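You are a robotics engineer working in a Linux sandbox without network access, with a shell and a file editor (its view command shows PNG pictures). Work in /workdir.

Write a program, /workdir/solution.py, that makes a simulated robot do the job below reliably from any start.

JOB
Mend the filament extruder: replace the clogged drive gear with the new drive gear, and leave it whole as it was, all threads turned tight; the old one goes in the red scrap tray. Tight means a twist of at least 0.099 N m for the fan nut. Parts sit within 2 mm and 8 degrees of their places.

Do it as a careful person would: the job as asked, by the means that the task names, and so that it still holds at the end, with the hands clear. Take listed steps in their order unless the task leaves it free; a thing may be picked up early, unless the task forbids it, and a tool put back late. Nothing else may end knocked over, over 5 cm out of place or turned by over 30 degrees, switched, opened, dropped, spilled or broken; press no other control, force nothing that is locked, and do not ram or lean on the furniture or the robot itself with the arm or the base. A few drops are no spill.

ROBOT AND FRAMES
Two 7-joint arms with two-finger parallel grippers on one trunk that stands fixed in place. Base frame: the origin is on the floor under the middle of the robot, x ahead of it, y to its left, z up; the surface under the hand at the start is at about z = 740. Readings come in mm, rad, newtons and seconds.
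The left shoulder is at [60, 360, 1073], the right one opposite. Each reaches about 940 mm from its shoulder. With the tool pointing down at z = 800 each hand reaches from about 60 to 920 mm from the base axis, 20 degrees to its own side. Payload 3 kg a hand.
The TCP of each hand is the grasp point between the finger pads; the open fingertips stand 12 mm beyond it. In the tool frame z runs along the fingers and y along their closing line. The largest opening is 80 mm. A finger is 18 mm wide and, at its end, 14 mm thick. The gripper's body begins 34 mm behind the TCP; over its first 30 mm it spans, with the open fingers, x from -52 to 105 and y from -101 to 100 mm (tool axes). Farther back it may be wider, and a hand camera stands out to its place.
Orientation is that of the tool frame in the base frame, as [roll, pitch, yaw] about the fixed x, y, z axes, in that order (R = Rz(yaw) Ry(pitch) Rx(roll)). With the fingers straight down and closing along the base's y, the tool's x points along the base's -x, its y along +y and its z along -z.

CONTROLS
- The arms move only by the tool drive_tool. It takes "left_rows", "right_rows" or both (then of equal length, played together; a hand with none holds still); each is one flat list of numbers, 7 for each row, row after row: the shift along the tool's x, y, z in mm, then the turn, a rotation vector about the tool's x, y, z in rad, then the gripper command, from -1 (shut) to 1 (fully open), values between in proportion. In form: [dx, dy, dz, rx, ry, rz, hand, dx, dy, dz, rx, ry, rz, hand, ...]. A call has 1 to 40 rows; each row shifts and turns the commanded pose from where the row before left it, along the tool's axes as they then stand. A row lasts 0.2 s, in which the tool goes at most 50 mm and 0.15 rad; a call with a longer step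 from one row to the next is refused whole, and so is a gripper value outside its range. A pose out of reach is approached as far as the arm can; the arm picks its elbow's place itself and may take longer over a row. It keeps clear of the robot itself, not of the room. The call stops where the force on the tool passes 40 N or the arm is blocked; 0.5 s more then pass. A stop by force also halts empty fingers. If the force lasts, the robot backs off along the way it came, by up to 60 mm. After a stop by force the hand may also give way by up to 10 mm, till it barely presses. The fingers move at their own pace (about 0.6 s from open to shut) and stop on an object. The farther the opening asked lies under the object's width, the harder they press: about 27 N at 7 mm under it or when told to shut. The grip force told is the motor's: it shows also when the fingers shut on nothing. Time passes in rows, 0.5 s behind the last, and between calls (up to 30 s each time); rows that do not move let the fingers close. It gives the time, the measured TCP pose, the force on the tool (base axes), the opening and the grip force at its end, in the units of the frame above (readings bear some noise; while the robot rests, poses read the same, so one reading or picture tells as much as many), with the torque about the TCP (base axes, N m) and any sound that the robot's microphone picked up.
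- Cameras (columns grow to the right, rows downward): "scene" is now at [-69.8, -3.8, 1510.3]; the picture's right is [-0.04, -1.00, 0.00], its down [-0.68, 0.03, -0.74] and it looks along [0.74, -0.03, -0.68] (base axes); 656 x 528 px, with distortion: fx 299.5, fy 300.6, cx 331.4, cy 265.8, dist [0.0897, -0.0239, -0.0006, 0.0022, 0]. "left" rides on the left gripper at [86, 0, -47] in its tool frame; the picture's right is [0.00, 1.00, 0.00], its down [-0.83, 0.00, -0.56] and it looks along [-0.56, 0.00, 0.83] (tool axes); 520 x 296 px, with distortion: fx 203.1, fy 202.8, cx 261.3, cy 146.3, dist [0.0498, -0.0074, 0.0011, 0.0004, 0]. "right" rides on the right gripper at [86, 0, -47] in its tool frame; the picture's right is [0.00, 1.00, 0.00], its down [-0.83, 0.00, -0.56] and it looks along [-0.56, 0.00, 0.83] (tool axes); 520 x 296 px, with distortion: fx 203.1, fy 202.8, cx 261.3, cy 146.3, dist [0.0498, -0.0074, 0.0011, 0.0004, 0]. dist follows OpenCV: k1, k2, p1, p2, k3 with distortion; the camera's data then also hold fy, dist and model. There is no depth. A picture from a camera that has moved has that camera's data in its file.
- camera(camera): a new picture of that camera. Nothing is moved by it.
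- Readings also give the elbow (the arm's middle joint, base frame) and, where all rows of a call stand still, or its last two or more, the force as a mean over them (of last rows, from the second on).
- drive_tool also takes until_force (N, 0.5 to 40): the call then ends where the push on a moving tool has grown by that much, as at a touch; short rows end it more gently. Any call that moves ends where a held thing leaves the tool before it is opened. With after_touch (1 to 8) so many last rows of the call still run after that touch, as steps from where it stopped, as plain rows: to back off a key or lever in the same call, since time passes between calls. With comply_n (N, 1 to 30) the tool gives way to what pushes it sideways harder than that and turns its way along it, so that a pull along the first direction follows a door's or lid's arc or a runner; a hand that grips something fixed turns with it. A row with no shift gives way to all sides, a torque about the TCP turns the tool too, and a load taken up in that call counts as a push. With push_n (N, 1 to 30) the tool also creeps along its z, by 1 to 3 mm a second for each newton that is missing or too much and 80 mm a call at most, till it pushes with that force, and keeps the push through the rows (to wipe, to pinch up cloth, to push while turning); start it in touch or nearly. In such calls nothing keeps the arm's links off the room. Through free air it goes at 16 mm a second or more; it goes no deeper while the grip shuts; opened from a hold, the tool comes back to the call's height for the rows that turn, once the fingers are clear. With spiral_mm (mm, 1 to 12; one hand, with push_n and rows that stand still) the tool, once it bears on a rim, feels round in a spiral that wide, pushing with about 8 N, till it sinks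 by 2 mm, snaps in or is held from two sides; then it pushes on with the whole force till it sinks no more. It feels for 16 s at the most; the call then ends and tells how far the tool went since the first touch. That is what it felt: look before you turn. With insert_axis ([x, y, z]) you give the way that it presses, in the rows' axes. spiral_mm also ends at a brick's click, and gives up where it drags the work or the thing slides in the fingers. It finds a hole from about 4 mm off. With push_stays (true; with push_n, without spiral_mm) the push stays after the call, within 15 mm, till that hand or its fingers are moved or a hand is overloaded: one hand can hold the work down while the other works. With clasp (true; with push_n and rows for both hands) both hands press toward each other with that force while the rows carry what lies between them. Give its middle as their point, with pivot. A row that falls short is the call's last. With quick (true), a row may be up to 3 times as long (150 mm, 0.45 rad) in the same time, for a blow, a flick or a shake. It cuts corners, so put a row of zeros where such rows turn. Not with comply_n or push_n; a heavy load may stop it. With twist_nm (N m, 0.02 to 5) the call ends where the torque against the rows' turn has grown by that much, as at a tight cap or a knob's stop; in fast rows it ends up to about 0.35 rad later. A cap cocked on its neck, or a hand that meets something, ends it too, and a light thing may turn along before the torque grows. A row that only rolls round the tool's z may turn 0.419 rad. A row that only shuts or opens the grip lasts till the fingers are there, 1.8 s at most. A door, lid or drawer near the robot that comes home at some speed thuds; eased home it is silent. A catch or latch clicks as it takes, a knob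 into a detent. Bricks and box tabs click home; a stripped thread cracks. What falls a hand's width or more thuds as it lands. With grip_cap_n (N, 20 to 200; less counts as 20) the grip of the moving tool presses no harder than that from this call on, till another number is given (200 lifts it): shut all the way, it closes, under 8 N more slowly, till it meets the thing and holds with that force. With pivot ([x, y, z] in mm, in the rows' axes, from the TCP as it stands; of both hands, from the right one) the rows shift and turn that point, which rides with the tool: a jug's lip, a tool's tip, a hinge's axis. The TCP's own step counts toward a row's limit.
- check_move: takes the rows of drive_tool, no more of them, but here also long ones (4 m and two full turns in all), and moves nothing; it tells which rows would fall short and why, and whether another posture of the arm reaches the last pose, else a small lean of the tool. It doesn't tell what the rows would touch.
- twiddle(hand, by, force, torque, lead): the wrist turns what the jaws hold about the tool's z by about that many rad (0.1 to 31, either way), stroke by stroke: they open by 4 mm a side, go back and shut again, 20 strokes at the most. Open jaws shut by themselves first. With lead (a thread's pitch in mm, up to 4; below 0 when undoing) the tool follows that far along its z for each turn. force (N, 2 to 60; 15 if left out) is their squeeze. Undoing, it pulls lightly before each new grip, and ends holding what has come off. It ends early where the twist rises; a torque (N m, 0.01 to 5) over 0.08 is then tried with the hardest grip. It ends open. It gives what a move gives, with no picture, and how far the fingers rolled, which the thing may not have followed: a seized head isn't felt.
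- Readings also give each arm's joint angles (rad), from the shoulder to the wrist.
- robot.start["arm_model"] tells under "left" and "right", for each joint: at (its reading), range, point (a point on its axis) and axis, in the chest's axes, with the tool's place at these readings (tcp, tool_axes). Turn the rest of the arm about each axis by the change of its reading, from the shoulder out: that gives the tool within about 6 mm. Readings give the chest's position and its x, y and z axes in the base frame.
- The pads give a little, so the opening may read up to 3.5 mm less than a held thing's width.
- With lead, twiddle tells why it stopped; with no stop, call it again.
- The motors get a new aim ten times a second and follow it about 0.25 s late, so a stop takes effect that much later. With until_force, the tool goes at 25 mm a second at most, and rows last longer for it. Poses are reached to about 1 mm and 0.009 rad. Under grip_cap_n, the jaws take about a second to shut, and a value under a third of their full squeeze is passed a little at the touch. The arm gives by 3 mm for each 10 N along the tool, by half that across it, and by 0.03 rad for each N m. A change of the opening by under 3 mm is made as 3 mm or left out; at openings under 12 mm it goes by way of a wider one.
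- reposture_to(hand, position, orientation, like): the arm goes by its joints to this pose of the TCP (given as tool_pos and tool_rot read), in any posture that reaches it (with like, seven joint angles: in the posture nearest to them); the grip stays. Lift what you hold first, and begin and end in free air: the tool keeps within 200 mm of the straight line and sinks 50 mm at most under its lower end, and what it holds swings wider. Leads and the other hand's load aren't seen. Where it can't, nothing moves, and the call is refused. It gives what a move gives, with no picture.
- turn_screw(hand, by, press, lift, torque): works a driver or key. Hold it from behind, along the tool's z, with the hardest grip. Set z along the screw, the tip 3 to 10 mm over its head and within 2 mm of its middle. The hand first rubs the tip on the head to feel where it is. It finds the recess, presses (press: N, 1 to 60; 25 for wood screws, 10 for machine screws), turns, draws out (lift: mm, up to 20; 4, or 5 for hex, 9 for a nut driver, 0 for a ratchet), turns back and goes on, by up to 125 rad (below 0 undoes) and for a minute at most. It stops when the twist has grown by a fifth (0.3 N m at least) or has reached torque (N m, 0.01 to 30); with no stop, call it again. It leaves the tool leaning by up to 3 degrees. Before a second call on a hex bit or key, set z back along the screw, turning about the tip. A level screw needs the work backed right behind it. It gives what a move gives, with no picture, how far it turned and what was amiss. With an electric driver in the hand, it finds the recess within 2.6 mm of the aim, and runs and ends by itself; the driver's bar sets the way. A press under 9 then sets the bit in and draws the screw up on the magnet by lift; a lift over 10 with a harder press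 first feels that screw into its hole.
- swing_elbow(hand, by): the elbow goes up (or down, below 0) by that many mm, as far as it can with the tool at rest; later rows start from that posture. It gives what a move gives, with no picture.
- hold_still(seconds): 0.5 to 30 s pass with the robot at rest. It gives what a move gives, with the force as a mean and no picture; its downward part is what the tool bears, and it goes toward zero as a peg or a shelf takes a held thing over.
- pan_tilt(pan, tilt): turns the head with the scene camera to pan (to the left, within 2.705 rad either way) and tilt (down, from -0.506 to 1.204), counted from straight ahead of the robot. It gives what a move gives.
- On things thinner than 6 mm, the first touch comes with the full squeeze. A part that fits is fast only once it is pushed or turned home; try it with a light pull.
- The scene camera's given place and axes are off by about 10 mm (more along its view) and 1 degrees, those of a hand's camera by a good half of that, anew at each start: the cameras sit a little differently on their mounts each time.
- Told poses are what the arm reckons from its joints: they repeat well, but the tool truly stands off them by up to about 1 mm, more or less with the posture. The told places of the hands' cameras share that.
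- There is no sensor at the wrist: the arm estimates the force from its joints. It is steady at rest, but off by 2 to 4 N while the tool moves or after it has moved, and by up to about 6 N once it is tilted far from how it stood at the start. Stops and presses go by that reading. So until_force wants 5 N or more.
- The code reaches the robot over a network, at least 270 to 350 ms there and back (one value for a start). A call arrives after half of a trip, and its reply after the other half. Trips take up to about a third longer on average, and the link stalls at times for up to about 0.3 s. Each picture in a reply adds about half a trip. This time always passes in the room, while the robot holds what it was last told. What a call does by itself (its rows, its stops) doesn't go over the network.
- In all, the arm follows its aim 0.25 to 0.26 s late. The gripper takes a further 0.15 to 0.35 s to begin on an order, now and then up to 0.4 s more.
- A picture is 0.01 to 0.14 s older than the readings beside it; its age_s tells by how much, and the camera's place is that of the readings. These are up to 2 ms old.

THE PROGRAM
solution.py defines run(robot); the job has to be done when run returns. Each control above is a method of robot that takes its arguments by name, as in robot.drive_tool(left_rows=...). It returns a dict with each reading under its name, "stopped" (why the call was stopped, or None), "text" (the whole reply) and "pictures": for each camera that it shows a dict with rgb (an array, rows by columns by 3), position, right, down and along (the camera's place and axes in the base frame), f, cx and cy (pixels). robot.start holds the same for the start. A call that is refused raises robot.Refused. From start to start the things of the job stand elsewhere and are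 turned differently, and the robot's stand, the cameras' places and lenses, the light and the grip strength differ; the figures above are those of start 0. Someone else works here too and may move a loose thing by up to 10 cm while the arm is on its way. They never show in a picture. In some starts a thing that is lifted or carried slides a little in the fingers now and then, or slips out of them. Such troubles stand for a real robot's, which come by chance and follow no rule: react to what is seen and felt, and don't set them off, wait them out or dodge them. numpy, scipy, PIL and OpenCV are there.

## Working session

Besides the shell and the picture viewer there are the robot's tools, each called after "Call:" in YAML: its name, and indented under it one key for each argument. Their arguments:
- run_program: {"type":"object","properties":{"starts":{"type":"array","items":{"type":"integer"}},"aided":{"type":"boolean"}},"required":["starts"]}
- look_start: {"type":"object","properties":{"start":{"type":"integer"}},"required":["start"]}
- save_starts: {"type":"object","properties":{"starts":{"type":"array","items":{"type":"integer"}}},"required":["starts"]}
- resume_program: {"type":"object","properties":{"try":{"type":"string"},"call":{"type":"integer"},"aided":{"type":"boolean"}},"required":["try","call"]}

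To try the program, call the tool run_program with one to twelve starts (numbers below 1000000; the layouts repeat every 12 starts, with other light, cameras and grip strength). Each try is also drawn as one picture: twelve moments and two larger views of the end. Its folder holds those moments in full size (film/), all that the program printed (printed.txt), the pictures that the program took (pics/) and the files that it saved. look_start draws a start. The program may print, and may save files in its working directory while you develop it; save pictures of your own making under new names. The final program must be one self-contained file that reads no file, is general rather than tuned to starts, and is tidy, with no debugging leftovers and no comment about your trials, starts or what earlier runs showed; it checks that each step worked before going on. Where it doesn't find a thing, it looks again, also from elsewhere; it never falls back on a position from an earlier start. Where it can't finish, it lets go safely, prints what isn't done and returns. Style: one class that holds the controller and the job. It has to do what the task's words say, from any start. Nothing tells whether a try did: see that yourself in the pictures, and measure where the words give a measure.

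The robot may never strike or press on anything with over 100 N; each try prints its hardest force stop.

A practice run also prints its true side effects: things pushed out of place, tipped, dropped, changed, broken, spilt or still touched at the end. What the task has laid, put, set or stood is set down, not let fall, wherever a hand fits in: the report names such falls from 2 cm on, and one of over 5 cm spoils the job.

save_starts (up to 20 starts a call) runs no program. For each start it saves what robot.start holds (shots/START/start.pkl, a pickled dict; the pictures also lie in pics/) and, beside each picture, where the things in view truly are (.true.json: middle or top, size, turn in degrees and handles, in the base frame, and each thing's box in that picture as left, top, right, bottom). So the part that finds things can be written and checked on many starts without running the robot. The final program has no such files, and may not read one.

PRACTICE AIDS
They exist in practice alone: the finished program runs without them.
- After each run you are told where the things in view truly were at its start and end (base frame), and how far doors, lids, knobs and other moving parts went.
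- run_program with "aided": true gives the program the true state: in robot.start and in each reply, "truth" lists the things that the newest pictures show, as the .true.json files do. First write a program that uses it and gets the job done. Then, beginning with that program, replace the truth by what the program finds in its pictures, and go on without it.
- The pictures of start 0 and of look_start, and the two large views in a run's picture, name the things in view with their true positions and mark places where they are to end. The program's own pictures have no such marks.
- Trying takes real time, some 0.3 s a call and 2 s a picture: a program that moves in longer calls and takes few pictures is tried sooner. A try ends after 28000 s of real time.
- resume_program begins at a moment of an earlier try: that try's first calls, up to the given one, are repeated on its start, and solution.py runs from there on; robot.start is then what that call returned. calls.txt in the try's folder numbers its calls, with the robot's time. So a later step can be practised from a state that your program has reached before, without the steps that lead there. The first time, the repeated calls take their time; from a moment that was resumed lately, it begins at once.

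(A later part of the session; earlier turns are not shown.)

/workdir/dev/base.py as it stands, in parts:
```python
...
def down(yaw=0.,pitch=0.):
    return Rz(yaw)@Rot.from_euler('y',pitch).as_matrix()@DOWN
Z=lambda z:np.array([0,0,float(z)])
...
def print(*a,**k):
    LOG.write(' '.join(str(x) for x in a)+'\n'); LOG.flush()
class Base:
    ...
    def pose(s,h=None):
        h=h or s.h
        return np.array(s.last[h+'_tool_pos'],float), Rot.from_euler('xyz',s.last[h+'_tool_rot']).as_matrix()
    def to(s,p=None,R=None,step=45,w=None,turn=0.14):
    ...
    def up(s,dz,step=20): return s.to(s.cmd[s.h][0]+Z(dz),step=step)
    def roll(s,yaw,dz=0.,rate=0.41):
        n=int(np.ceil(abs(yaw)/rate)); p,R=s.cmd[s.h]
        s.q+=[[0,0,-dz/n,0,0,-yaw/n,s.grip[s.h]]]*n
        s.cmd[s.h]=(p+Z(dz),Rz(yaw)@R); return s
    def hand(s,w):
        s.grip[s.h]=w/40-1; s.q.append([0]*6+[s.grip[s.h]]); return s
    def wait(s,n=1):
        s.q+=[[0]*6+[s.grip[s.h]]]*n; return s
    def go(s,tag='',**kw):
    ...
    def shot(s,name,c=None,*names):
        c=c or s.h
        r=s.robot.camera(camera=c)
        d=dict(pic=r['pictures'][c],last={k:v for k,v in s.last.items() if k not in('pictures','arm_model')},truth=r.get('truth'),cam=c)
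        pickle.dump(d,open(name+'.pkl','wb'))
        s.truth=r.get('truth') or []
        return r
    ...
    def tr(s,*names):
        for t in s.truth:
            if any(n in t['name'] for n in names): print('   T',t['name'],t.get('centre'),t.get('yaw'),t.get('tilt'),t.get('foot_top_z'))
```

```bash
cd /workdir; cat dev/v0.py dev/v1.py; cat dev/cal1.py
```

```text
import numpy as np, cv2, pickle
from scipy.spatial.transform import Rotation as Rot
from scipy.optimize import least_squares
def Rz(a): return np.array([[np.cos(a),-np.sin(a),0],[np.sin(a),np.cos(a),0],[0,0,1.]])
def load(path):
    d=pickle.load(open(path,'rb')); p=d['pic']
    v=dict(rgb=p['rgb'],img=cv2.GaussianBlur(p['rgb'].astype(np.float32),(0,0),0.6),p=np.array(p['position'],float),R=Rot.from_matrix(np.array([p['right'],p['down'],p['along']]).T).as_matrix(),K=(p['f'],p['fy'],p['cx'],p['cy']),dist=np.array(p['dist']),last=d['last'],truth=d['truth'],name=path)
    return v
def cam(v,m): return v['p']+v['R']@m[:3], v['R']@Rot.from_rotvec(m[3:6]).as_matrix()
def proj(v,m,P):
    p,R=cam(v,m); Q=(P-p)@R; z=np.maximum(Q[...,2],1); x=Q[...,0]/z;y=Q[...,1]/z
    k1,k2,p1,p2,k3=v['dist']; r=np.minimum(x*x+y*y,3.5); g=1+r*(k1+r*(k2+r*k3))
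    fx,fy,cx,cy=v['K']
    return np.stack([cx+fx*(x*g+2*p1*x*y+p2*(r+2*x*x)),cy+fy*(y*g+p1*(r+2*y*y)+2*p2*x*y)],-1)
def ray(v,m,uv):
    fx,fy,cx,cy=v['K']; p,R=cam(v,m)
    xy=cv2.undistortPoints(np.array(uv,float).reshape(-1,1,2),np.array([[fx,0,cx],[0,fy,cy],[0,0,1]]),v['dist']).reshape(-1,2)
    return p,np.c_[xy,np.ones(len(xy))]@R.T
def onplane(v,m,uv,z):
    p,d=ray(v,m,uv); return p+d*((z-p[2])/d[:,2:])
def search(v,uv,n,reach):
    s=np.arange(-reach-1,reach+1.01,0.5); t=n[:,::-1]*[1,-1]
    prof=0
    for a in(-0.8,0,0.8):
        q=(uv[:,None]+a*t[:,None]+s[None,:,None]*n[:,None]).astype(np.float32)
        prof=prof+cv2.remap(v['img'],q[...,0],q[...,1],cv2.INTER_CUBIC,borderMode=cv2.BORDER_REPLICATE)/3
    g=np.linalg.norm(prof[:,2:]-prof[:,:-2],axis=2); s=s[1:-1]
    peak=(g[:,1:-1]>=g[:,:-2])&(g[:,1:-1]>=g[:,2:])
    sc=peak*np.minimum(g[:,1:-1],60)*np.exp(-0.5*(s[1:-1]/(0.7*reach))**2)
    k=sc.argmax(1)+1;i=np.arange(len(k)); a,b,c=g[i,k-1],g[i,k],g[i,k+1]
    d=s[k]+0.25*(a-c)/np.minimum(a-2*b+c,-1e-6)
    w=np.clip((b-3)/15,0,1)*(sc.max(1)>0)
    return np.where(w>0,d,0),w
def seg(a,b,st=2.):
    a=np.array(a,float);b=np.array(b,float);n=max(2,int(np.linalg.norm(b-a)/st)); u=(np.arange(n)+.5)/n
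    return np.c_[a+u[:,None]*(b-a),np.tile((b-a)/np.linalg.norm(b-a),(n,1))]
def circ(c,r,n=16):
    a=np.arange(n)*2*np.pi/n
    return np.c_[c[0]+r*np.cos(a),c[1]+r*np.sin(a),np.full(n,c[2]),-np.sin(a),np.cos(a),0*a]
def rectify(v,m,C,z,half,sc=8,yaw=0):
    hx,hy=(half,half) if np.isscalar(half) else half
    a=np.arange(hx,-hx,-1/sc); b=np.arange(hy,-hy,-1/sc); X,Y=np.meshgrid(a,b,indexing='ij')
    P=np.stack([X,Y,0*X],-1)@Rz(yaw).T+[C[0],C[1],z]
    q=proj(v,m,P).astype(np.float32)
    return cv2.remap(v['rgb'],q[...,0],q[...,1],cv2.INTER_CUBIC)
def grid(im,half,sc,st=5,lab=None):
    hx,hy=(half,half) if np.isscalar(half) else half
    o=im.copy()
    for k in range(-int(hx//st)*st,int(hx)+1,st):
        r=int(round((hx-k)*sc)); cv2.line(o,(0,r),(o.shape[1],r),(255,255,0),1); cv2.putText(im,str(k),(0,r),0,0.35,(255,255,255)); cv2.putText(o,str(k),(0,r),0,0.35,(255,255,255))
    for k in range(-int(hy//st)*st,int(hy)+1,st):
        c=int(round((hy-k)*sc)); cv2.line(o,(c,0),(c,o.shape[0]),(255,255,0),1); cv2.putText(im,str(k),(c,10),0,0.35,(255,255,255));cv2.putText(o,str(k),(c,10),0,0.35,(255,255,255))
    o=cv2.addWeighted(o,0.25,im,0.75,0)
    if lab: cv2.putText(o,lab,(30,30),0,0.6,(0,255,255),2)
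    return o
from v0 import *
def box_edges(lo,hi,st):
    out=[]
    for ax in range(3):
        i,j=(ax+1)%3,(ax+2)%3
        if hi[ax]-lo[ax]<2.5: continue
        for u in{lo[i],hi[i]}:
            for w in{lo[j],hi[j]}:
                a=np.zeros(3);a[i]=u;a[j]=w;b=a.copy();a[ax]=lo[ax]+0.7;b[ax]=hi[ax]-0.7
                out.append(seg(a,b,st))
    return np.vstack(out)
def body(boxes=(),rods=(),marks=(),hide_boxes=(),hide_rods=(),st=2.):
    e=[np.zeros((0,6))]+list(marks)
    for b in boxes: e.append(box_edges(b[0::2],b[1::2],st))
    for x,y,r,z0,z1 in rods:
        e+=[circ((x,y,z),r,max(10,int(4*r))) for z in(z0,z1)]
    return dict(edges=np.vstack(e),rods=list(rods),boxes=np.array(list(boxes)+list(hide_boxes),float).reshape(-1,6),solid_rods=np.array(list(rods)+list(hide_rods),float).reshape(-1,5))
def outline(b,eye):
    e=[b['edges']]
    for x,y,r,z0,z1 in b['rods']:
        d=eye[:2]-(x,y); L=np.hypot(*d)
        if L>1.5*r:
            for s in(-1,1):
                a=np.arctan2(d[1],d[0])+s*np.arccos(r/L); px,py=x+r*np.cos(a),y+r*np.sin(a)
                e.append(seg((px,py,z0+.7),(px,py,z1-.7),1.5))
    return np.vstack(e)
def hidden(b,P,eye,shrink=0.15):
    D=eye-P; D=np.where(abs(D)<1e-9,1e-9,D); out=np.zeros(len(P),bool)
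    if len(b['boxes']):
        t0=(b['boxes'][None,:,0::2]+shrink-P[:,None])/D[:,None]; t1=(b['boxes'][None,:,1::2]-shrink-P[:,None])/D[:,None]
        out|=(np.maximum(np.minimum(t0,t1).max(2),0)<np.minimum(np.maximum(t0,t1).min(2),1)).any(1)
    for x,y,r,z0,z1 in b['solid_rods']:
        o=P[:,:2]-(x,y); a=(D[:,:2]**2).sum(1); h=(o*D[:,:2]).sum(1); q=h*h-a*((o*o).sum(1)-(r-shrink)**2)
        s=np.sqrt(np.maximum(q,0)); u0=(z0+shrink-P[:,2])/D[:,2];u1=(z1-shrink-P[:,2])/D[:,2]
        out|=(q>0)&(np.maximum(np.maximum((-h-s)/a,np.minimum(u0,u1)),0)<np.minimum(np.minimum((-h+s)/a,np.maximum(u0,u1)),1))
    return out
def visible(v,m,b,pose,others):
    eye=cam(v,m)[0]; p,R=pose; e=outline(b,(eye-p)@R); e=e[~hidden(b,e[:,:3],(eye-p)@R)]
    W=e[:,:3]@R.T+p; uv=proj(v,m,W); h,w=v['rgb'].shape[:2]
    ok=(uv[:,0]>3)&(uv[:,0]<w-4)&(uv[:,1]>3)&(uv[:,1]<h-4)&((W-eye)@cam(v,m)[1][:,2]>20)
    e,W,uv=e[ok],W[ok],uv[ok]; ok=np.ones(len(e),bool)
    for o,(q,S) in others: ok&=~hidden(o,(W-q)@S,(eye-q)@S,-0.5)
    e,W,uv=e[ok],W[ok],uv[ok]
    t=proj(v,m,W+0.1*e[:,3:]@R.T)-uv
    return e[:,:3],uv,t[:,::-1]*[1,-1]/(np.linalg.norm(t,axis=1)[:,None]+1e-9)
def tool_of(v):
    h=v.get('hand','left'); L=v['last']
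    return np.array(L[h+'_tool_pos']),Rot.from_euler('xyz',L[h+'_tool_rot']).as_matrix()
def fingers(v):
    g=v['last'][v.get('hand','left')+'_finger_gap']/2
    return body(hide_boxes=[b for s in(1,-1) for b in((-10,10,*sorted((s*(g-1),s*(g+15))),-9,12.5),(-13,13,*sorted((s*(g+2),s*(g+30))),-70,-6))]),tool_of(v)
def score(v,uv,n):
    if 'gx' not in v: v['gx']=cv2.Sobel(v['img'],-1,1,0)/8; v['gy']=cv2.Sobel(v['img'],-1,0,1)/8
    q=uv.astype(np.float32)
    g=cv2.remap(v['gx'],q[...,0],q[...,1],cv2.INTER_LINEAR)*n[:,0,None]+cv2.remap(v['gy'],q[...,0],q[...,1],cv2.INTER_LINEAR)*n[:,1,None]
    g=np.linalg.norm(g,axis=-1); return (g/(g+15)).mean(-1)
def arcs(r,z,gap=1.4):
    c=circ((0,0,z),r,int(r*3.2)//4*4+4); return c[(abs(c[:,0])>gap)&(abs(c[:,1])>gap)]
def guard(rs=(17.8,15.3,13,10.7,8.4,6.1),hr=2.25,hs=15.5,H=5):
    return body(boxes=[(-20,20,-20,20,0,H)],marks=[arcs(r,H) for r in rs]+[circ((a*hs,b*hs,H),hr,12) for a in(1,-1) for b in(1,-1)])
def draw(v,m,items,sc=3,crop=None):
    im=cv2.resize(v['rgb'],None,fx=sc,fy=sc,interpolation=cv2.INTER_CUBIC); allp=[]
    for k,(b,pose) in enumerate(items):
        P,uv,n=visible(v,m,b,pose,[o for j,o in enumerate(items) if j!=k]+[fingers(v)]); allp.append(uv)
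        for q in uv: cv2.circle(im,tuple(np.round(((q+.5)*sc-.5)*16).astype(int)),14,(0,255,0) if k%2 else (255,0,255),-1,cv2.LINE_AA,4)
    return im
import sys; sys.path.insert(0,'/workdir/dev')
from v1 import *
from cal0 import orange
NUT=body(marks=[circ((0,0,13),2.3,14)],hide_rods=[(0,0,8,0,13)])
def items(x,G):
    R=Rz(x[8]); c=np.array([x[6],x[7],748+x[9]])
    return [(G,(c+[0,0,94],R))]+[(NUT,(c+R@[s*15.5,-s*15.5,99],R)) for s in(1,-1)]+[(BOARD,(c,R))]
BOARD=body(marks=[seg((190,-260,0),(190,260,0),6),seg((-110,260,0),(190,260,0),6),seg((-110,-260,0),(190,-260,0),6)])
def calib(files,C0,G=guard(),hand='left'):
    V=[load(f) for f in files]; obs=[]
    for v in V:
        v['hand']=hand
        m=cv2.morphologyEx(orange(v).astype(np.uint8),cv2.MORPH_CLOSE,np.ones((7,7)))
        n,l,st,ce=cv2.connectedComponentsWithStats(m); k=1+st[1:,4].argmax(); obs.append(ce[k])
    x=np.r_[np.zeros(6),C0,0,0]
    f=lambda m:np.r_[np.concatenate([proj(v,m,np.array([C0[0],C0[1],845.]))-o for v,o in zip(V,obs)])/2,m[:3]/10,m[3:]/0.005]
    x[:6]=least_squares(f,np.zeros(6),x_scale=[1,1,1,.01,.01,.01]).x
    O=[]
    for v in V:
        it=items(x,G); P,uv,n=visible(v,x,*it[0],it[1:3]+[fingers(v)])
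        g=np.stack(np.meshgrid(np.arange(-10,10.1,.7),np.arange(-10,10.1,.7),[.95,.975,1,1.025,1.05]),-1).reshape(-1,3)
        c=uv.mean(0); cand=c+(uv-c)*g[:,2,None,None]+g[:,None,:2]; s=score(v,cand,n); O.append((v,P,cand[s.argmax()]))
    f=lambda x:np.r_[np.concatenate([(proj(v,x,P@Rz(x[8]).T+items(x,G)[0][1][0])-q).ravel()/len(P)**.5 for v,P,q in O]),x[3:6]/0.02,x[9]/1,x[8]/0.01]
    x=least_squares(f,x,x_scale=[1,1,1,.01,.01,.01,1,1,.01,1]).x
    for reach,nb in((1.5,3),(1.5,3),(4,4),(2,4),(1.5,4),(1.5,4)):
        O=[];it=items(x,G)
        for v in V:
            for k in range(nb):
                P,uv,n=visible(v,x,*it[k],it[:k]+it[k+1:]+[fingers(v)])
                if len(P): d,w=search(v,uv,n,reach if k==3 else 1.5); O.append((v,k,P,uv+d[:,None]*n,n,w))
        def f(x):
            it=items(x,G); return np.r_[np.concatenate([((proj(v,x,P@it[k][1][1].T+it[k][1][0])-q)*n).sum(1)*w for v,k,P,q,n,w in O]),x[9]/1]
        r=least_squares(f,x,loss='cauchy',f_scale=reach/4,x_scale=[1,1,1,.01,.01,.01,1,1,.01,1]); x=r.x
    print(files[0],np.round(x[:3],2),np.round(x[3:6]*1000,1),np.round(x[6:8],2),round(x[8]*1000,1),round(x[9],2),'med',np.median(abs(r.fun)).round(3))
    return x
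if __name__=='__main__':
    out={}
    for s,C in((0,(765,130)),(1,(765,30)),(2,(715,-20)),(7,(715,30))):
        out[s]=calib([f'runs/004_start{s}/v{i}.pkl' for i in range(7)],C)
        if s in(1,7): out['b%d'%s]=calib([f'runs/006_start{s}/v{i}.pkl' for i in (0,1,3,4,6)],C)
    pickle.dump(out,open('dev/cal.pkl','wb'))
```

```bash
cd /workdir; cat dev/exp4.py; echo ------; cat dev/exp5.py; cat dev/mont.py
```

```text
def run(robot):
    b=Base(robot)
    T={t['name']:t for t in robot.start['truth']}
    C=np.array(T['heat sink']['centre'])-0.2; C[2]=0
    A=C+[-15.5,15.5,0]; B=C+[15.5,-15.5,0]
    b.h='right'; b.to([450,-330,1050],down()).go(); b.h='left'
    def view(name,P,yaw,back,side,z,pitch=0.,w=None):
        b.to(P+Rz(yaw)@np.array([-back,side,0])+Z(z),down(yaw,pitch),w=w).wait().go(name); b.shot(name)
    view('v0',C,0,90,0,1000); view('v1',C,0,30,0,900); view('v3',C,1.0,30,55,900); view('v4',C,-1.0,30,-55,900,w=40); view('v6',C,-2,20,0,890,w=26)
    def park(name,P,z,w):
        b.up(900-b.cmd['left'][0][2],step=15).go('lifted'); assert not b.last['stopped']; b.shot(name+'_held')
        b.to(P+Z(900),down()).to(P+Z(z+6),step=40).wait().go('over'); b.shot(name+'_over')
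        b.up(-7,step=3).wait().go('touch')
        b.hand(w).go('rel'); b.shot(name+'_rel'); b.up(30).go(); b.shot(name+'_down'); b.tr(name[:3]); b.up(900-b.cmd['left'][0][2],step=45)
    for N,name,spot in((A,'nutA',[-70,130,0]),(B,'nutB',[-70,175,0])):
        b.to(N+Z(890),down(-2),w=26).roll(-2.0).wait().to(N+Z(861),step=15).wait().go('at')
        for i in range(10):
            b.hand(0).roll(5.4,0.6).go('stroke%d'%i)
            if i>=4:
                z0=b.pose()[0][2]; f0=b.last['left_contact_force'][2]
                b.up(3).wait().go('pull'); dz=b.pose()[0][2]-z0; df=b.last['left_contact_force'][2]-f0; print('dz',dz,'df',df)
                if dz>2.2 and i>=6: break
                b.up(-3)
            b.hand(25).roll(-5.4)
        b.up(10,step=2).go('lift',until_force=7)
        assert not b.last['stopped']
        b.shot(name+'_off'); b.tr('nut')
        park(name,C+spot,748+13+1,26)
    view('s0',C,0,30,0,890,w=52); view('s1',C,-0.8,20,0,880)
    for name,z,spot in(('guard',842,[30,100,0]),('fan',832,[30,165,0])):
        b.to(C+Z(880),down(),w=52).to(C+Z(z+13),step=15).wait().go('at'); b.shot(name+'_at')
        b.hand(0).go('grip'); b.shot(name+'_grip'); b.up(30,step=5)
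        park(name,C+spot,748+13,52)
        view(name+'_gone',C,0,30,0,890)
    for N,name,spot in((A,'spaA',[-25,190,0]),(B,'spaB',[-25,235,0])):
        b.to(N+Z(880),down(),w=24).to(N+Z(835),step=15).wait().go('at'); b.shot(name+'_at')
        b.hand(0).go('grip'); b.shot(name+'_grip'); b.up(36,step=6)
        park(name,C+spot,748+13,24)
    view('h0',C,0,30,0,880,w=52); view('h1',C,-0.8,20,0,880); view('h2',C,-1.57,20,0,880)
    b.to(C+Z(880),down(),w=52).to(C+Z(832),step=15).go(); b.to(C+Z(824.5),step=3).go('at',until_force=6); b.shot('heat_at')
    b.hand(0).go('grip'); b.shot('heat_grip'); b.up(48,step=6)
    park('heat',C+[30,230,0],748+13.5,52)
    view('g0',C,0,30,0,880); view('g1',C,-0.8,10,0,870); view('g3',C,-1.57,10,0,870); view('g4',C,-2.36,10,0,870); view('g2',C,0,0,0,870)
    view('g5',C,0.785,0,0,870,w=22)
    b.to(C+Z(832),step=15).go(); b.shot('g6'); b.to(C+Z(808),step=3).go('gear',until_force=6); b.shot('g7')
------
def run(robot):
    b=Base(robot)
    C=np.array([714.0,29.0,0])
    def fix(tag='fix'):
        p,R=b.cmd['left']; b.cmd['left']=b.pose(); b.to(p,R).wait().go(tag)
    b.to(C+Z(880),down(0),w=20).to(C+Z(880),down(-0.785)).wait().go('above'); fix()
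    b.to(C+Z(850),step=10).wait().go('850'); b.shot('g6')
    b.to(C+Z(826),step=6).wait().go('826'); b.shot('g7')
    b.h='right'; b.to([600,-150,950],down(0.785)).to(C+[-70,-70,840],down(0.785,-0.9)).go(); b.shot('r0'); b.h='left'
    for z in (822,820,818,816,814,812):
        b.to(C+Z(z),step=2).wait().go(str(z))
        if b.last['left_contact_force'][2]>7: break
    b.shot('g8'); b.shot('r1','right')
    b.hand(0).go('grip'); b.shot('g9'); b.shot('r2','right')
    for i in range(4):
        b.up(3,step=1.5).wait().go('pull')
        if b.last['left_contact_force'][2]<-12: break
    b.shot('g10'); b.tr('clog'); b.shot('r3','right')
    b.to(C+Z(880),step=5).go('lift',until_force=10); b.shot('g11'); b.tr('clog'); b.shot('r4','right')
import sys,pickle,cv2,numpy as np
def load(p):
    if p.endswith('.pkl'): return pickle.load(open(p,'rb'))['pic']['rgb'][:,:,::-1]
    return cv2.imread(p)
if __name__=='__main__':
    out=sys.argv[1]; sc=float(sys.argv[2]); cols=int(sys.argv[3]); fs=sys.argv[4:]
    ims=[]
    for f in fs:
        im=cv2.resize(np.ascontiguousarray(load(f)),None,fx=sc,fy=sc,interpolation=cv2.INTER_CUBIC)
        cv2.putText(im,f.split('/')[-1],(5,18),0,0.6,(0,255,255),2)
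        ims.append(im)
    h=max(i.shape[0] for i in ims); w=max(i.shape[1] for i in ims)
    W=np.zeros((h*((len(ims)+cols-1)//cols),w*cols,3),np.uint8)
    for k,i in enumerate(ims): W[(k//cols)*h:(k//cols)*h+i.shape[0],(k%cols)*w:(k%cols)*w+i.shape[1]]=i
    cv2.imwrite(out,W)
```

```bash
cd /workdir; python3 dev/mont.py /tmp/a.png 1.5 2 runs/006_start7/v0.pkl runs/006_start7/v1.pkl runs/006_start7/v3.pkl runs/006_start7/v6.pkl runs/006_start7/nutA_held.pkl runs/006_start7/guard_held.pkl
```

```text
(no output)
```

View /tmp/a.png

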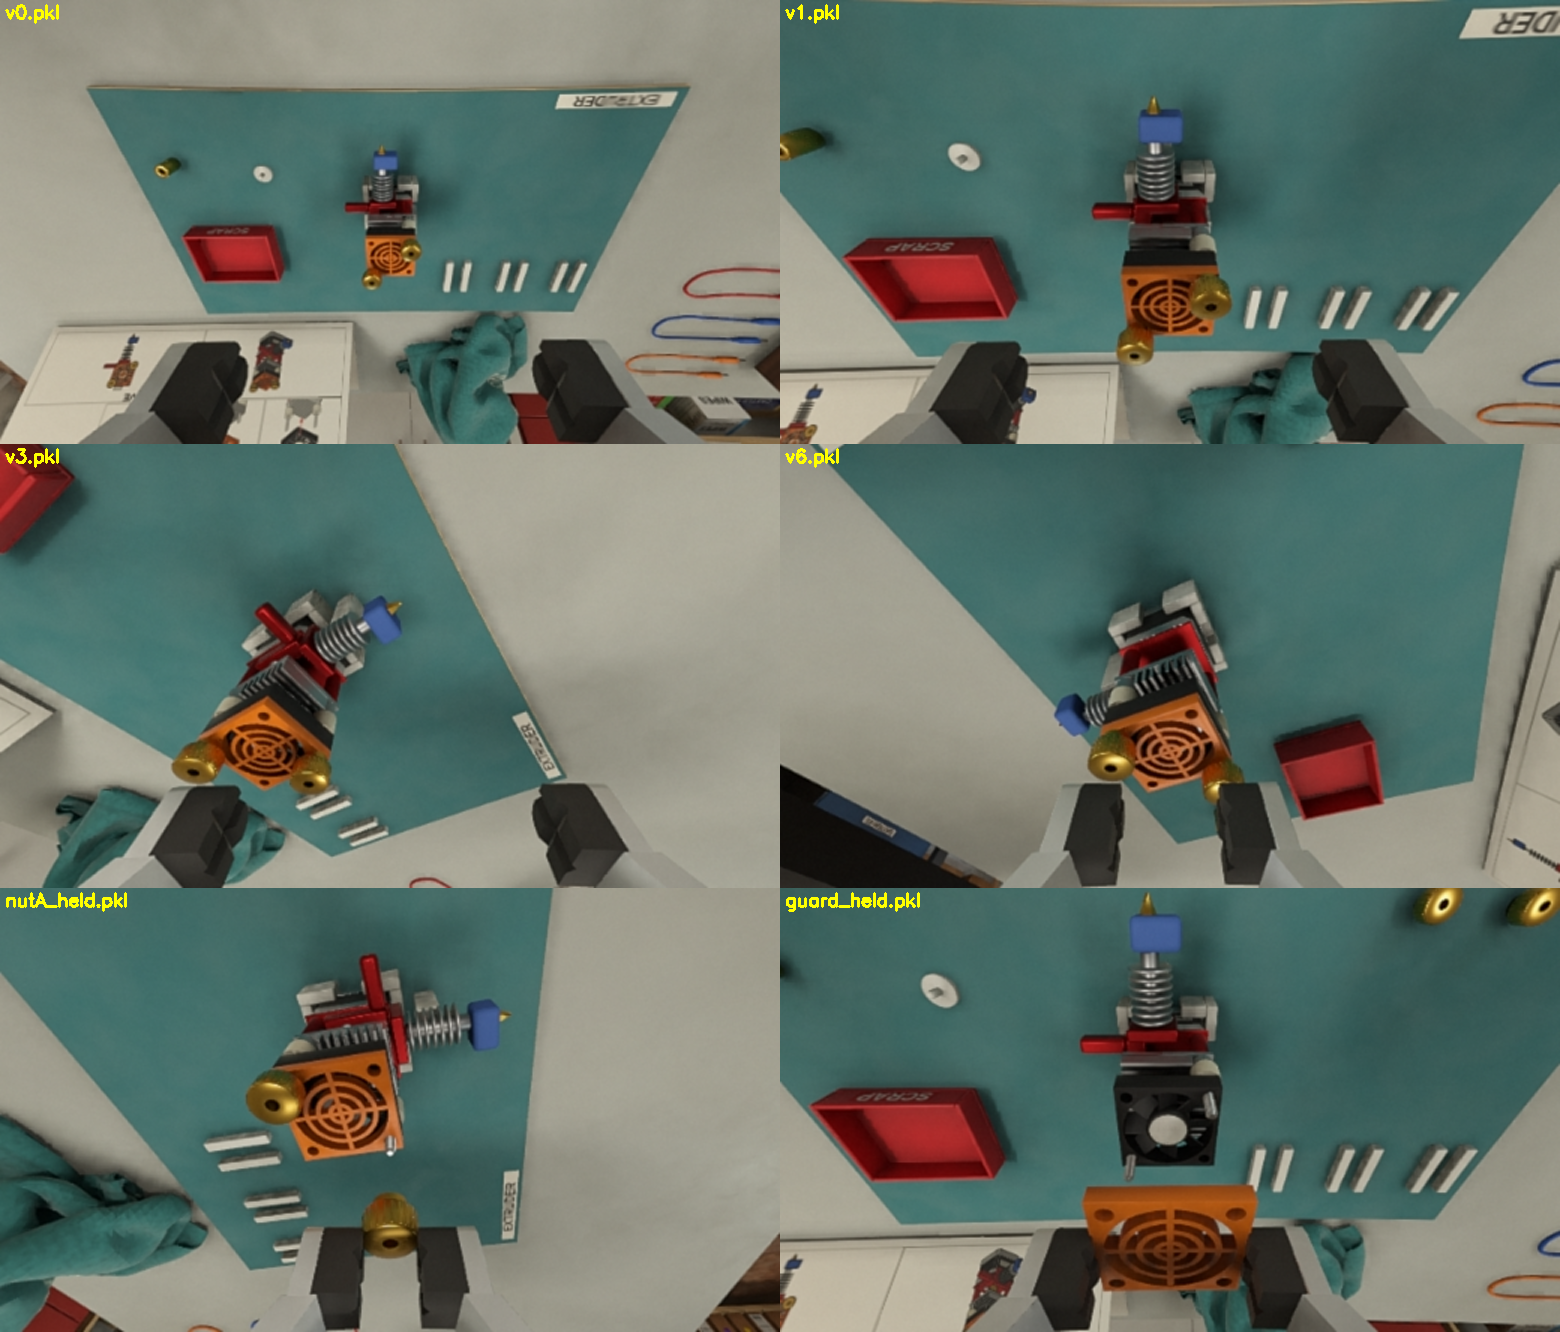

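View /workdir/start0/pics/000_scene.png

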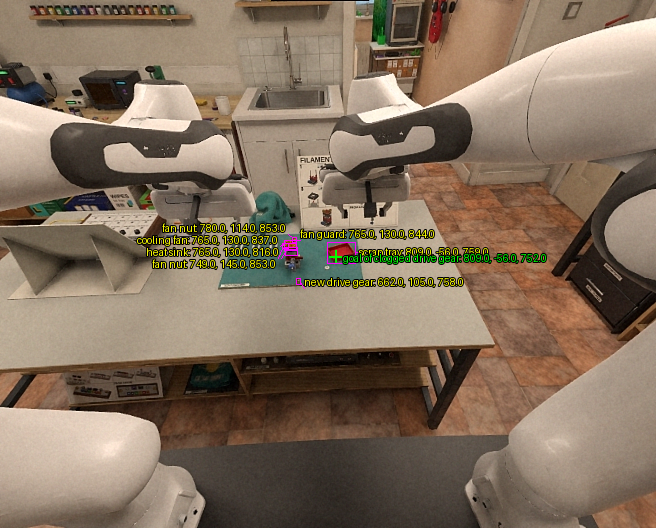

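```bash
cd /workdir; python3 dev/mont.py /tmp/a.png 1.5 2 runs/006_start7/g0.pkl runs/006_start7/g3.pkl runs/007_start7/g6.pkl runs/007_start7/g11.pkl runs/007_start7/r4.pkl runs/006_start7/heat_held.pkl; grep -v stroke runs/006_start7/log.txt | grep -E "^(at|grip|touch|rel|   T)" | cut -c1-190 | head -60
```

```text
at t 19.9 p [699.3, 45.5, 861.5] e [0.  0.2 0.5] [-0.  0.  3.] F [1.7, 2.2, 1.1] T [-0.3, 0.13, 0.05] gap 25.9 gf 0.1 q7 -3.163
   T fan nut [730.0, 14.0, 853.0] -90.0 0 [847.0, 860.0]
   T fan nut [699.0, 45.0, 870.0] -136.0 0 [864.0, 877.0]
touch t 95.5 p [645.1, 159.6, 767.6] e [ 0.3 -0.2  6.6] [-4. -1.  7.] F [-0.9, 2.7, 14.5] T [-0.14, 0.06, 0.08] gap 14.9 gf 25.9 q7 0.396
rel t 97.3 p [645.1, 159.8, 767.5] e [ 0.   0.2 -0.1] [-0.  4.  0.] F [1.5, 1.5, 1.1] T [-0.15, -0.06, 0.07] gap 25.9 gf 0.2 q7 0.396
   T fan nut [730.0, 14.0, 853.0] -90.0 0 [847.0, 860.0]
   T fan nut [644.0, 160.0, 754.0] 147.0 0 [748.0, 761.0]
at t 105.9 p [729.1, 13.4, 859.7] e [-1.2 -0.9 -1.3] [ 1.  2. -2.] F [0.8, 2.5, 2.1] T [-0.26, -0.04, 0.17] gap 25.9 gf 0.0 q7 -3.234
   T fan nut [729.0, 14.0, 870.0] -137.0 0 [864.0, 877.0]
   T fan nut [643.0, 159.0, 754.0] 147.0 0 [748.0, 761.0]
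touch t 181.5 p [645.2, 205.6, 762.6] e [0.4 0.8 1.6] [4. 0. 6.] F [-0.4, 0.9, 1.0] T [0.01, -0.24, 0.0] gap 15.1 gf 26.3 q7 0.288
rel t 182.7 p [645.2, 205.6, 762.6] e [0.4 0.8 1.6] [4. 0. 6.] F [-0.4, 0.8, 1.2] T [0.03, -0.22, 0.0] gap 26.2 gf 0.1 q7 0.288
   T fan nut [645.0, 206.0, 754.0] 144.0 0 [748.0, 761.0]
   T fan nut [643.0, 159.0, 754.0] 147.0 0 [748.0, 761.0]
at t 193.1 p [714.8, 29.7, 855.3] e [ 0.  -0.1  0.3] [ 4. -3.  1.] F [-0.1, 0.7, 0.2] T [-0.22, -0.28, 0.03] gap 52.1 gf 0.1 q7 0.501
grip t 195.5 p [714.9, 29.7, 855.8] e [ 0.1 -0.1  0.8] [ 2. -5.  1.] F [0.5, -3.0, 1.0] T [-0.13, -0.22, 0.07] gap 38.9 gf 25.7 q7 0.499
touch t 203.0 p [745.8, 129.1, 803.8] e [ 1.4 -0.9  5.1] [-18.  -3.  -4.] F [-1.4, 2.4, 10.3] T [-1.03, -0.02, -0.08] gap 38.9 gf 25.6 q7 0.33
rel t 204.8 p [745.8, 129.2, 803.7] e [ 0.   0.1 -0.1] [-1.  0. -0.] F [1.5, -0.7, 0.2] T [-0.03, 0.02, 0.02] gap 51.8 gf 0.0 q7 0.328
   T fan guard [745.0, 129.0, 750.0] -90.0 0 [748.0, 753.0]
at t 211.4 p [714.7, 29.5, 844.7] e [-0.1 -0.3 -0.3] [6. 0. 2.] F [2.0, 2.5, 1.7] T [-0.28, 0.1, 0.01] gap 51.8 gf 0.0 q7 0.503
grip t 213.8 p [714.6, 29.5, 844.9] e [-0.2 -0.3 -0.1] [6. 0. 2.] F [1.9, 2.0, 1.5] T [-0.21, 0.11, 0.01] gap 39.1 gf 25.4 q7 0.503
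touch t 221.9 p [744.9, 194.9, 760.8] e [0.1 0.1 0.8] [ 4. -0. -1.] F [-0.1, 0.8, 0.7] T [-0.04, -0.19, 0.11] gap 39.1 gf 25.8 q7 0.258
rel t 223.3 p [744.8, 194.9, 760.8] e [0.  0.1 0.8] [ 4. -0. -1.] F [-0.4, 0.2, 0.3] T [0.01, -0.33, 0.12] gap 52.3 gf 0.1 q7 0.258
   T cooling fan [743.0, 195.0, 753.0] -90.0 0 [748.0, 758.0]
   T fan guard [745.0, 129.0, 750.0] -90.0 0 [748.0, 753.0]
   T fan nut [645.0, 206.0, 754.0] 144.0 0 [748.0, 761.0]
   T fan nut [643.0, 159.0, 754.0] 147.0 0 [748.0, 761.0]
at t 230.4 p [698.9, 45.3, 834.9] e [-0.4  0.  -0.1] [ 4. -0. -1.] F [0.5, 2.3, 1.8] T [-0.03, 0.0, 0.17] gap 24.2 gf 0.1 q7 0.494
grip t 232.2 p [699.0, 45.0, 835.2] e [-0.3 -0.3  0.2] [ 4. -0. -1.] F [-0.3, -0.8, 1.4] T [0.11, -0.1, 0.14] gap 11.3 gf 26.5 q7 0.494
touch t 240.3 p [689.7, 220.2, 761.0] e [-0.1  0.4  1. ] [ 4. -0. -1.] F [-0.4, 1.4, 2.5] T [-0.13, -0.17, 0.17] gap 11.3 gf 25.8 q7 0.241
rel t 241.8 p [689.7, 220.2, 761.0] e [-0.1  0.4  1. ] [ 4. -0. -1.] F [-0.6, 1.6, 2.4] T [-0.15, -0.19, 0.19] gap 24.2 gf 0.1 q7 0.241
   T nylon spacer [689.0, 220.0, 753.0] -90.0 0 [748.0, 758.0]
at t 247.2 p [729.7, 14.3, 835.1] e [-0.6  0.   0.1] [ 6. -0. -1.] F [-0.3, 1.9, 0.5] T [-0.21, -0.17, 0.09] gap 24.2 gf 0.2 q7 0.508
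grip t 249.1 p [729.8, 14.1, 835.5] e [-0.5 -0.2  0.5] [ 4. -0. -1.] F [0.3, 1.6, 0.8] T [-0.17, -0.1, 0.09] gap 11.3 gf 25.9 q7 0.508
touch t 257.5 p [689.9, 265.4, 761.4] e [0.1 0.6 1.4] [ 4. -0. -1.] F [0.3, 1.2, 1.8] T [-0.09, -0.17, 0.05] gap 11.3 gf 25.7 q7 0.164
rel t 258.9 p [689.8, 265.4, 761.4] e [0.  0.6 1.4] [ 4. -0. -1.] F [0.2, 1.1, 1.8] T [-0.07, -0.17, 0.05] gap 24.2 gf 0.0 q7 0.164
   T nylon spacer [689.0, 266.0, 753.0] -83.0 0 [748.0, 758.0]
   T nylon spacer [689.0, 220.0, 753.0] -90.0 0 [748.0, 758.0]
at t 275.4 p [713.9, 29.9, 825.7] e [-0.9  0.1  1.2] [2. 2. 4.] F [-0.4, 2.1, 1.0] T [-0.15, -0.1, 0.14] gap 52.3 gf 0.1 q7 0.501
grip t 277.3 p [714.0, 29.7, 825.9] e [-0.8 -0.1  1.4] [6. 0. 2.] F [0.5, 0.7, 2.9] T [-0.14, -0.07, 0.15] gap 39.4 gf 25.6 q7 0.503
touch t 286.2 p [744.5, 260.2, 762.8] e [-0.3  0.4  2.3] [ 6. -2.  2.] F [2.9, 1.2, 1.5] T [-0.11, 0.05, 0.07] gap 39.4 gf 26.2 q7 0.161
rel t 287.6 p [744.4, 260.2, 762.7] e [-0.4  0.4  2.2] [ 6. -2.  2.] F [2.2, 1.3, 0.8] T [-0.1, 0.04, 0.08] gap 52.3 gf 0.1 q7 0.161
   T heat sink [744.0, 260.0, 753.0] -90.0 0 [748.0, 759.0]
```

View /tmp/a.png

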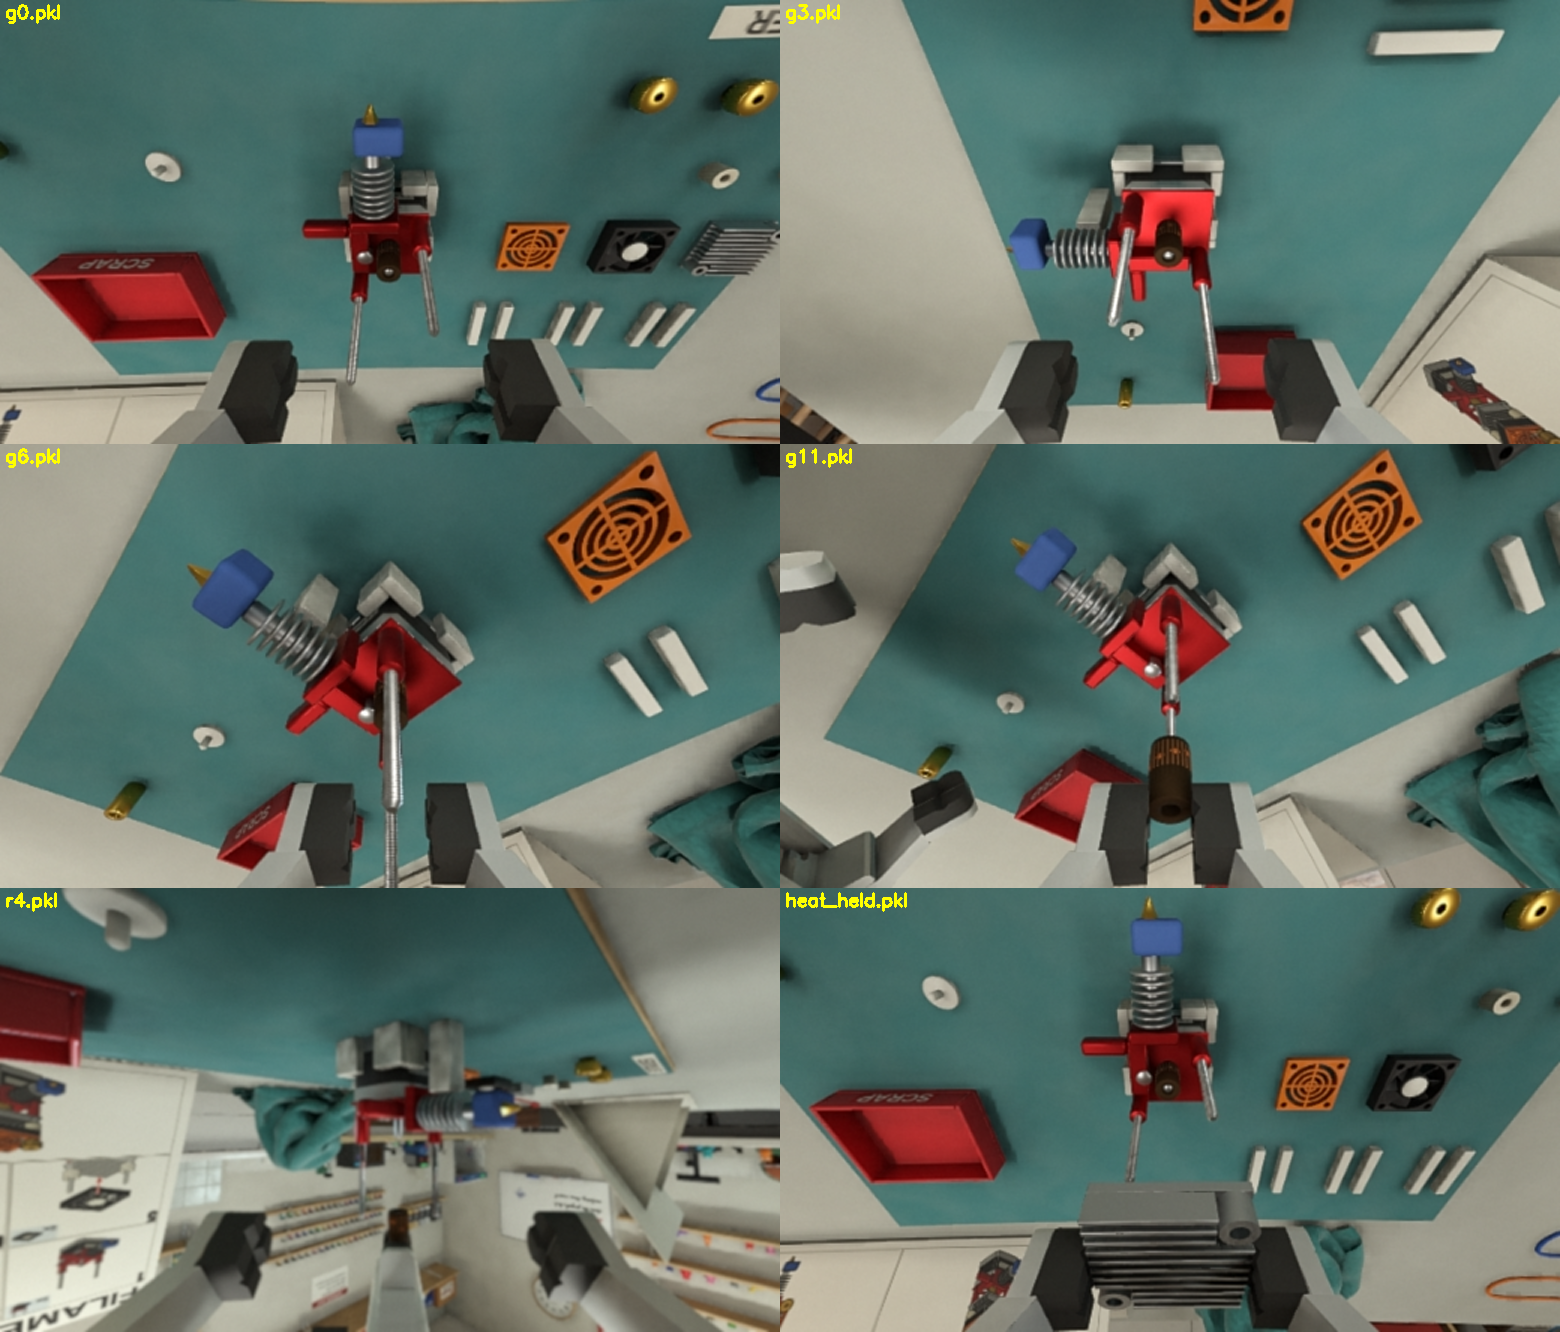

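```bash
cd /workdir; cat > dev/exp6.py <<'EOF'
def run(robot):
    b=Base(robot)
    C=np.array([714.3,29.5,0])
    A=C+[-15.5,15.5,0]; B=C+[15.5,-15.5,0]
    def fix(tag='fix'):
        p,R=b.cmd[b.h]; b.cmd[b.h]=b.pose(); b.to(p,R).wait().go(tag)
    def zz(): return b.pose()[0][2]
    def trial(name,P,z0,z1,offs,R):
        for o in offs:
            o=np.array([*o,0.])
            b.to(P+o+Z(z0),R,step=8).wait().go(name+' above %s'%o)
            r=b.to(P+o+Z(z1),step=1.5).wait().go(name+' in %s'%o,until_force=7)
            print('   RESULT',name,o,'short by',round(zz()-z1,1),r['stopped'])
            b.to(b.cmd[b.h][0]*[1,1,0]+Z(z0),step=4).go('out')
            if r['stopped']: b.shot(name+'_fail'); b.tr(name[:4]); break
    def pick(name,P,z,w,yaw=0.):
        b.to(b.cmd[b.h][0]*[1,1,0]+Z(885),step=40).to(P+Z(885),down(yaw),w=w).to(P+Z(z+30),step=40).wait().go(name+' pre'); b.shot(name+'_pre')
        b.to(P+Z(z),step=10).wait().go(name+' at'); b.shot(name+'_at')
        b.hand(0).go('grip'); b.up(30,step=15).wait().go('lift'); b.shot(name+'_lift'); b.tr(name[:4])
        b.to(P+Z(885),step=40)
    G=down(-0.785)
    b.to(C+Z(880),down(0),w=20).to(C+Z(880),G).wait().go('above')
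    b.to(C+Z(830),step=12).to(C+Z(817.3),step=4).wait().go('at')
    b.hand(0).go('grip'); b.up(12,step=3).to(C+Z(880),step=10).wait().go('lift'); b.shot('clog_held'); b.tr('clog')
    Q=C+[-90,-60,0]
    b.to(Q+Z(880),down(0)).to(Q+Z(785),step=40).to(Q+Z(777),step=3).wait().go('relay'); b.hand(24).up(30).wait().go(); b.shot('clog_down'); b.tr('clog')
    b.to(Q+Z(900),step=45).to(C+[-50,250,900]).go()
    b.h='right'
    N=np.array([673.5,-184,0]); pick('new ',N,777,24,0.)
    Q2=C+[-90,-105,0]
    b.to(Q2+Z(885)).to(Q2+Z(785),step=40).to(Q2+Z(777),step=3).wait().go('relay'); b.hand(24).up(30).wait().go(); b.shot('new_down'); b.tr('new')
    pick('clog',Q,774,24,0.)
    T=np.array([775,-160,0]); b.to(T+Z(885)).to(T+Z(790),step=40).to(T+Z(778.5),step=3).wait().go('tray'); b.hand(24).up(40).wait().go(); b.shot('clog_tray'); b.tr('clog','tray')
    b.to(T+Z(900),step=45).to([450,-330,1000]).go(); b.h='left'
    pick('new ',Q2,777.3,24,0.)
    b.to(C+Z(885),G).wait().go(); b.shot('new_over')
    trial('new ',C,842,828,[(0,0),(.7,-.7),(1.1,-1.1),(1.5,-1.5)],G)
    b.to(C+Z(842),step=8).wait().to(C+Z(819),step=3).go('home',until_force=8); b.shot('new_in'); b.tr('new')
    b.to(C+Z(816),step=1).wait().go('press',until_force=10); b.tr('new'); b.hand(20).go(); b.to(C+Z(880),step=12).go(); b.to(R=down(0),w=52).wait().go(); b.shot('new_done'); b.tr('new')
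    def put(name,P,bottom,zs,w,offs,R=down()):
        b.to(P+Z(885),R).wait().go(); b.shot(name+'_over')
        trial(name,P,857+bottom,847+bottom,offs,R)
        b.to(P+Z(857+bottom),step=8).wait().go(); b.shot(name+'_tip')
        b.to(P+Z(zs+bottom+3),step=3).go('slide',until_force=8); b.to(P+Z(zs+bottom-2),step=1.5).wait().go('seat',until_force=8)
        b.hand(w).go('rel'); b.to(P+Z(885),step=12).wait().go(); b.shot(name+'_done'); b.tr(name[:4])
    pick('heat',np.array([744.4,260.2,0]),762,52); put('heat',C,14,811,52,[(0,0),(1,0),(1.5,0),(2,0)])
    pick('nylonA',np.array([689.7,220.2,0]),761.3,24); put('nylonA',A,13.3,822,24,[(0,0),(1,0),(1.5,0),(2,0)])
    pick('nylonB',np.array([689.8,265.6,0]),761.3,24); put('nylonB',B,13.3,822,24,[(0,0),(0,1),(0,1.5),(0,2)])
    pick('cool',np.array([743.6,194.9,0]),761.3,52); put('cool',C,13.3,832,52,[(0,0),(1,0),(1.5,0),(2,0)])
    pick('guard',np.array([745.3,129.2,0]),761.0,52,-1.5708); put('guard',C,13.0,842,52,[(0,0),(1,0),(1.5,0),(2,0)],down(-1.5708))
    pick('nutA',np.array([643.7,159.5,0]),762,26)
    b.to(A+Z(885),down(0)).roll(1.4).wait().go('nut over'); b.shot('nut_over'); b.tr('nut')
EOF
cat dev/base.py dev/exp6.py > solution.py
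```

```text
(no output)
```

Call:
resume_program:
  try: "006_start7"
  call: 150
  aided: true

```text
start 7: the program ran to its end; ended at 596 s after 188 calls; force stops 0; side effects: ext nut2 is still touched; picture: runs/008_start7/film.png
truly, at the start (base frame, mm): new drive gear middle [674.0, -184.0, 758.0], turned -147.0 degrees; heat sink middle [715.0, 30.0, 816.0], turned -90.0 degrees; nylon spacer middle [699.0, 45.0, 827.0], turned -90.0 degrees; cooling fan middle [715.0, 30.0, 837.0], turned -90.0 degrees; fan guard middle [715.0, 30.0, 844.0], turned -90.0 degrees; fan nut middle [730.0, 14.0, 853.0], turned -90.0 degrees; fan nut middle [699.0, 45.0, 853.0], turned -90.0 degrees; red scrap tray top [785.0, -150.0, 752.0], turned -90.0 degrees; extruder motor middle [690.0, 19.0, 801.0], turned -90.0 degrees
truly, at the end (base frame, mm): new drive gear middle [714.0, 29.0, 798.0], turned 166.0 degrees; heat sink middle [713.0, 30.0, 816.0], turned -90.0 degrees; nylon spacer middle [729.0, 13.0, 827.0], turned -83.0 degrees; nylon spacer middle [698.0, 45.0, 827.0], turned -90.0 degrees; cooling fan middle [714.0, 29.0, 837.0], turned -90.0 degrees; fan guard middle [714.0, 29.0, 844.0], turned -90.0 degrees; fan nut middle [645.0, 206.0, 754.0], turned 144.0 degrees; fan nut middle [699.0, 44.0, 878.0], turned -133.0 degrees; clogged drive gear middle [774.0, -161.0, 762.0], turned -43.0 degrees; red scrap tray top [784.0, -151.0, 752.0], turned -90.0 degrees; extruder motor middle [689.0, 18.0, 801.0], turned -90.0 degrees; teal kit board middle [753.0, 29.0, 762.0], turned -90.0 degrees; scrap tray middle [784.0, -151.0, 759.0], turned -90.0 degrees; band t-shirt middle [1026.0, 150.0, 775.0], its own corners (two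 of the hem, then the upper outer ends) [[945.0, 155.0, 742.0], [1021.0, 173.0, 741.0], [1042.0, 52.0, 741.0], [965.0, 223.0, 743.0]], the middle of its top edge [1118.0, 98.0, 742.0], 17% lying open; extruder leaflet middle [1026.0, -238.0, 873.0], turned -91.0 degrees
```

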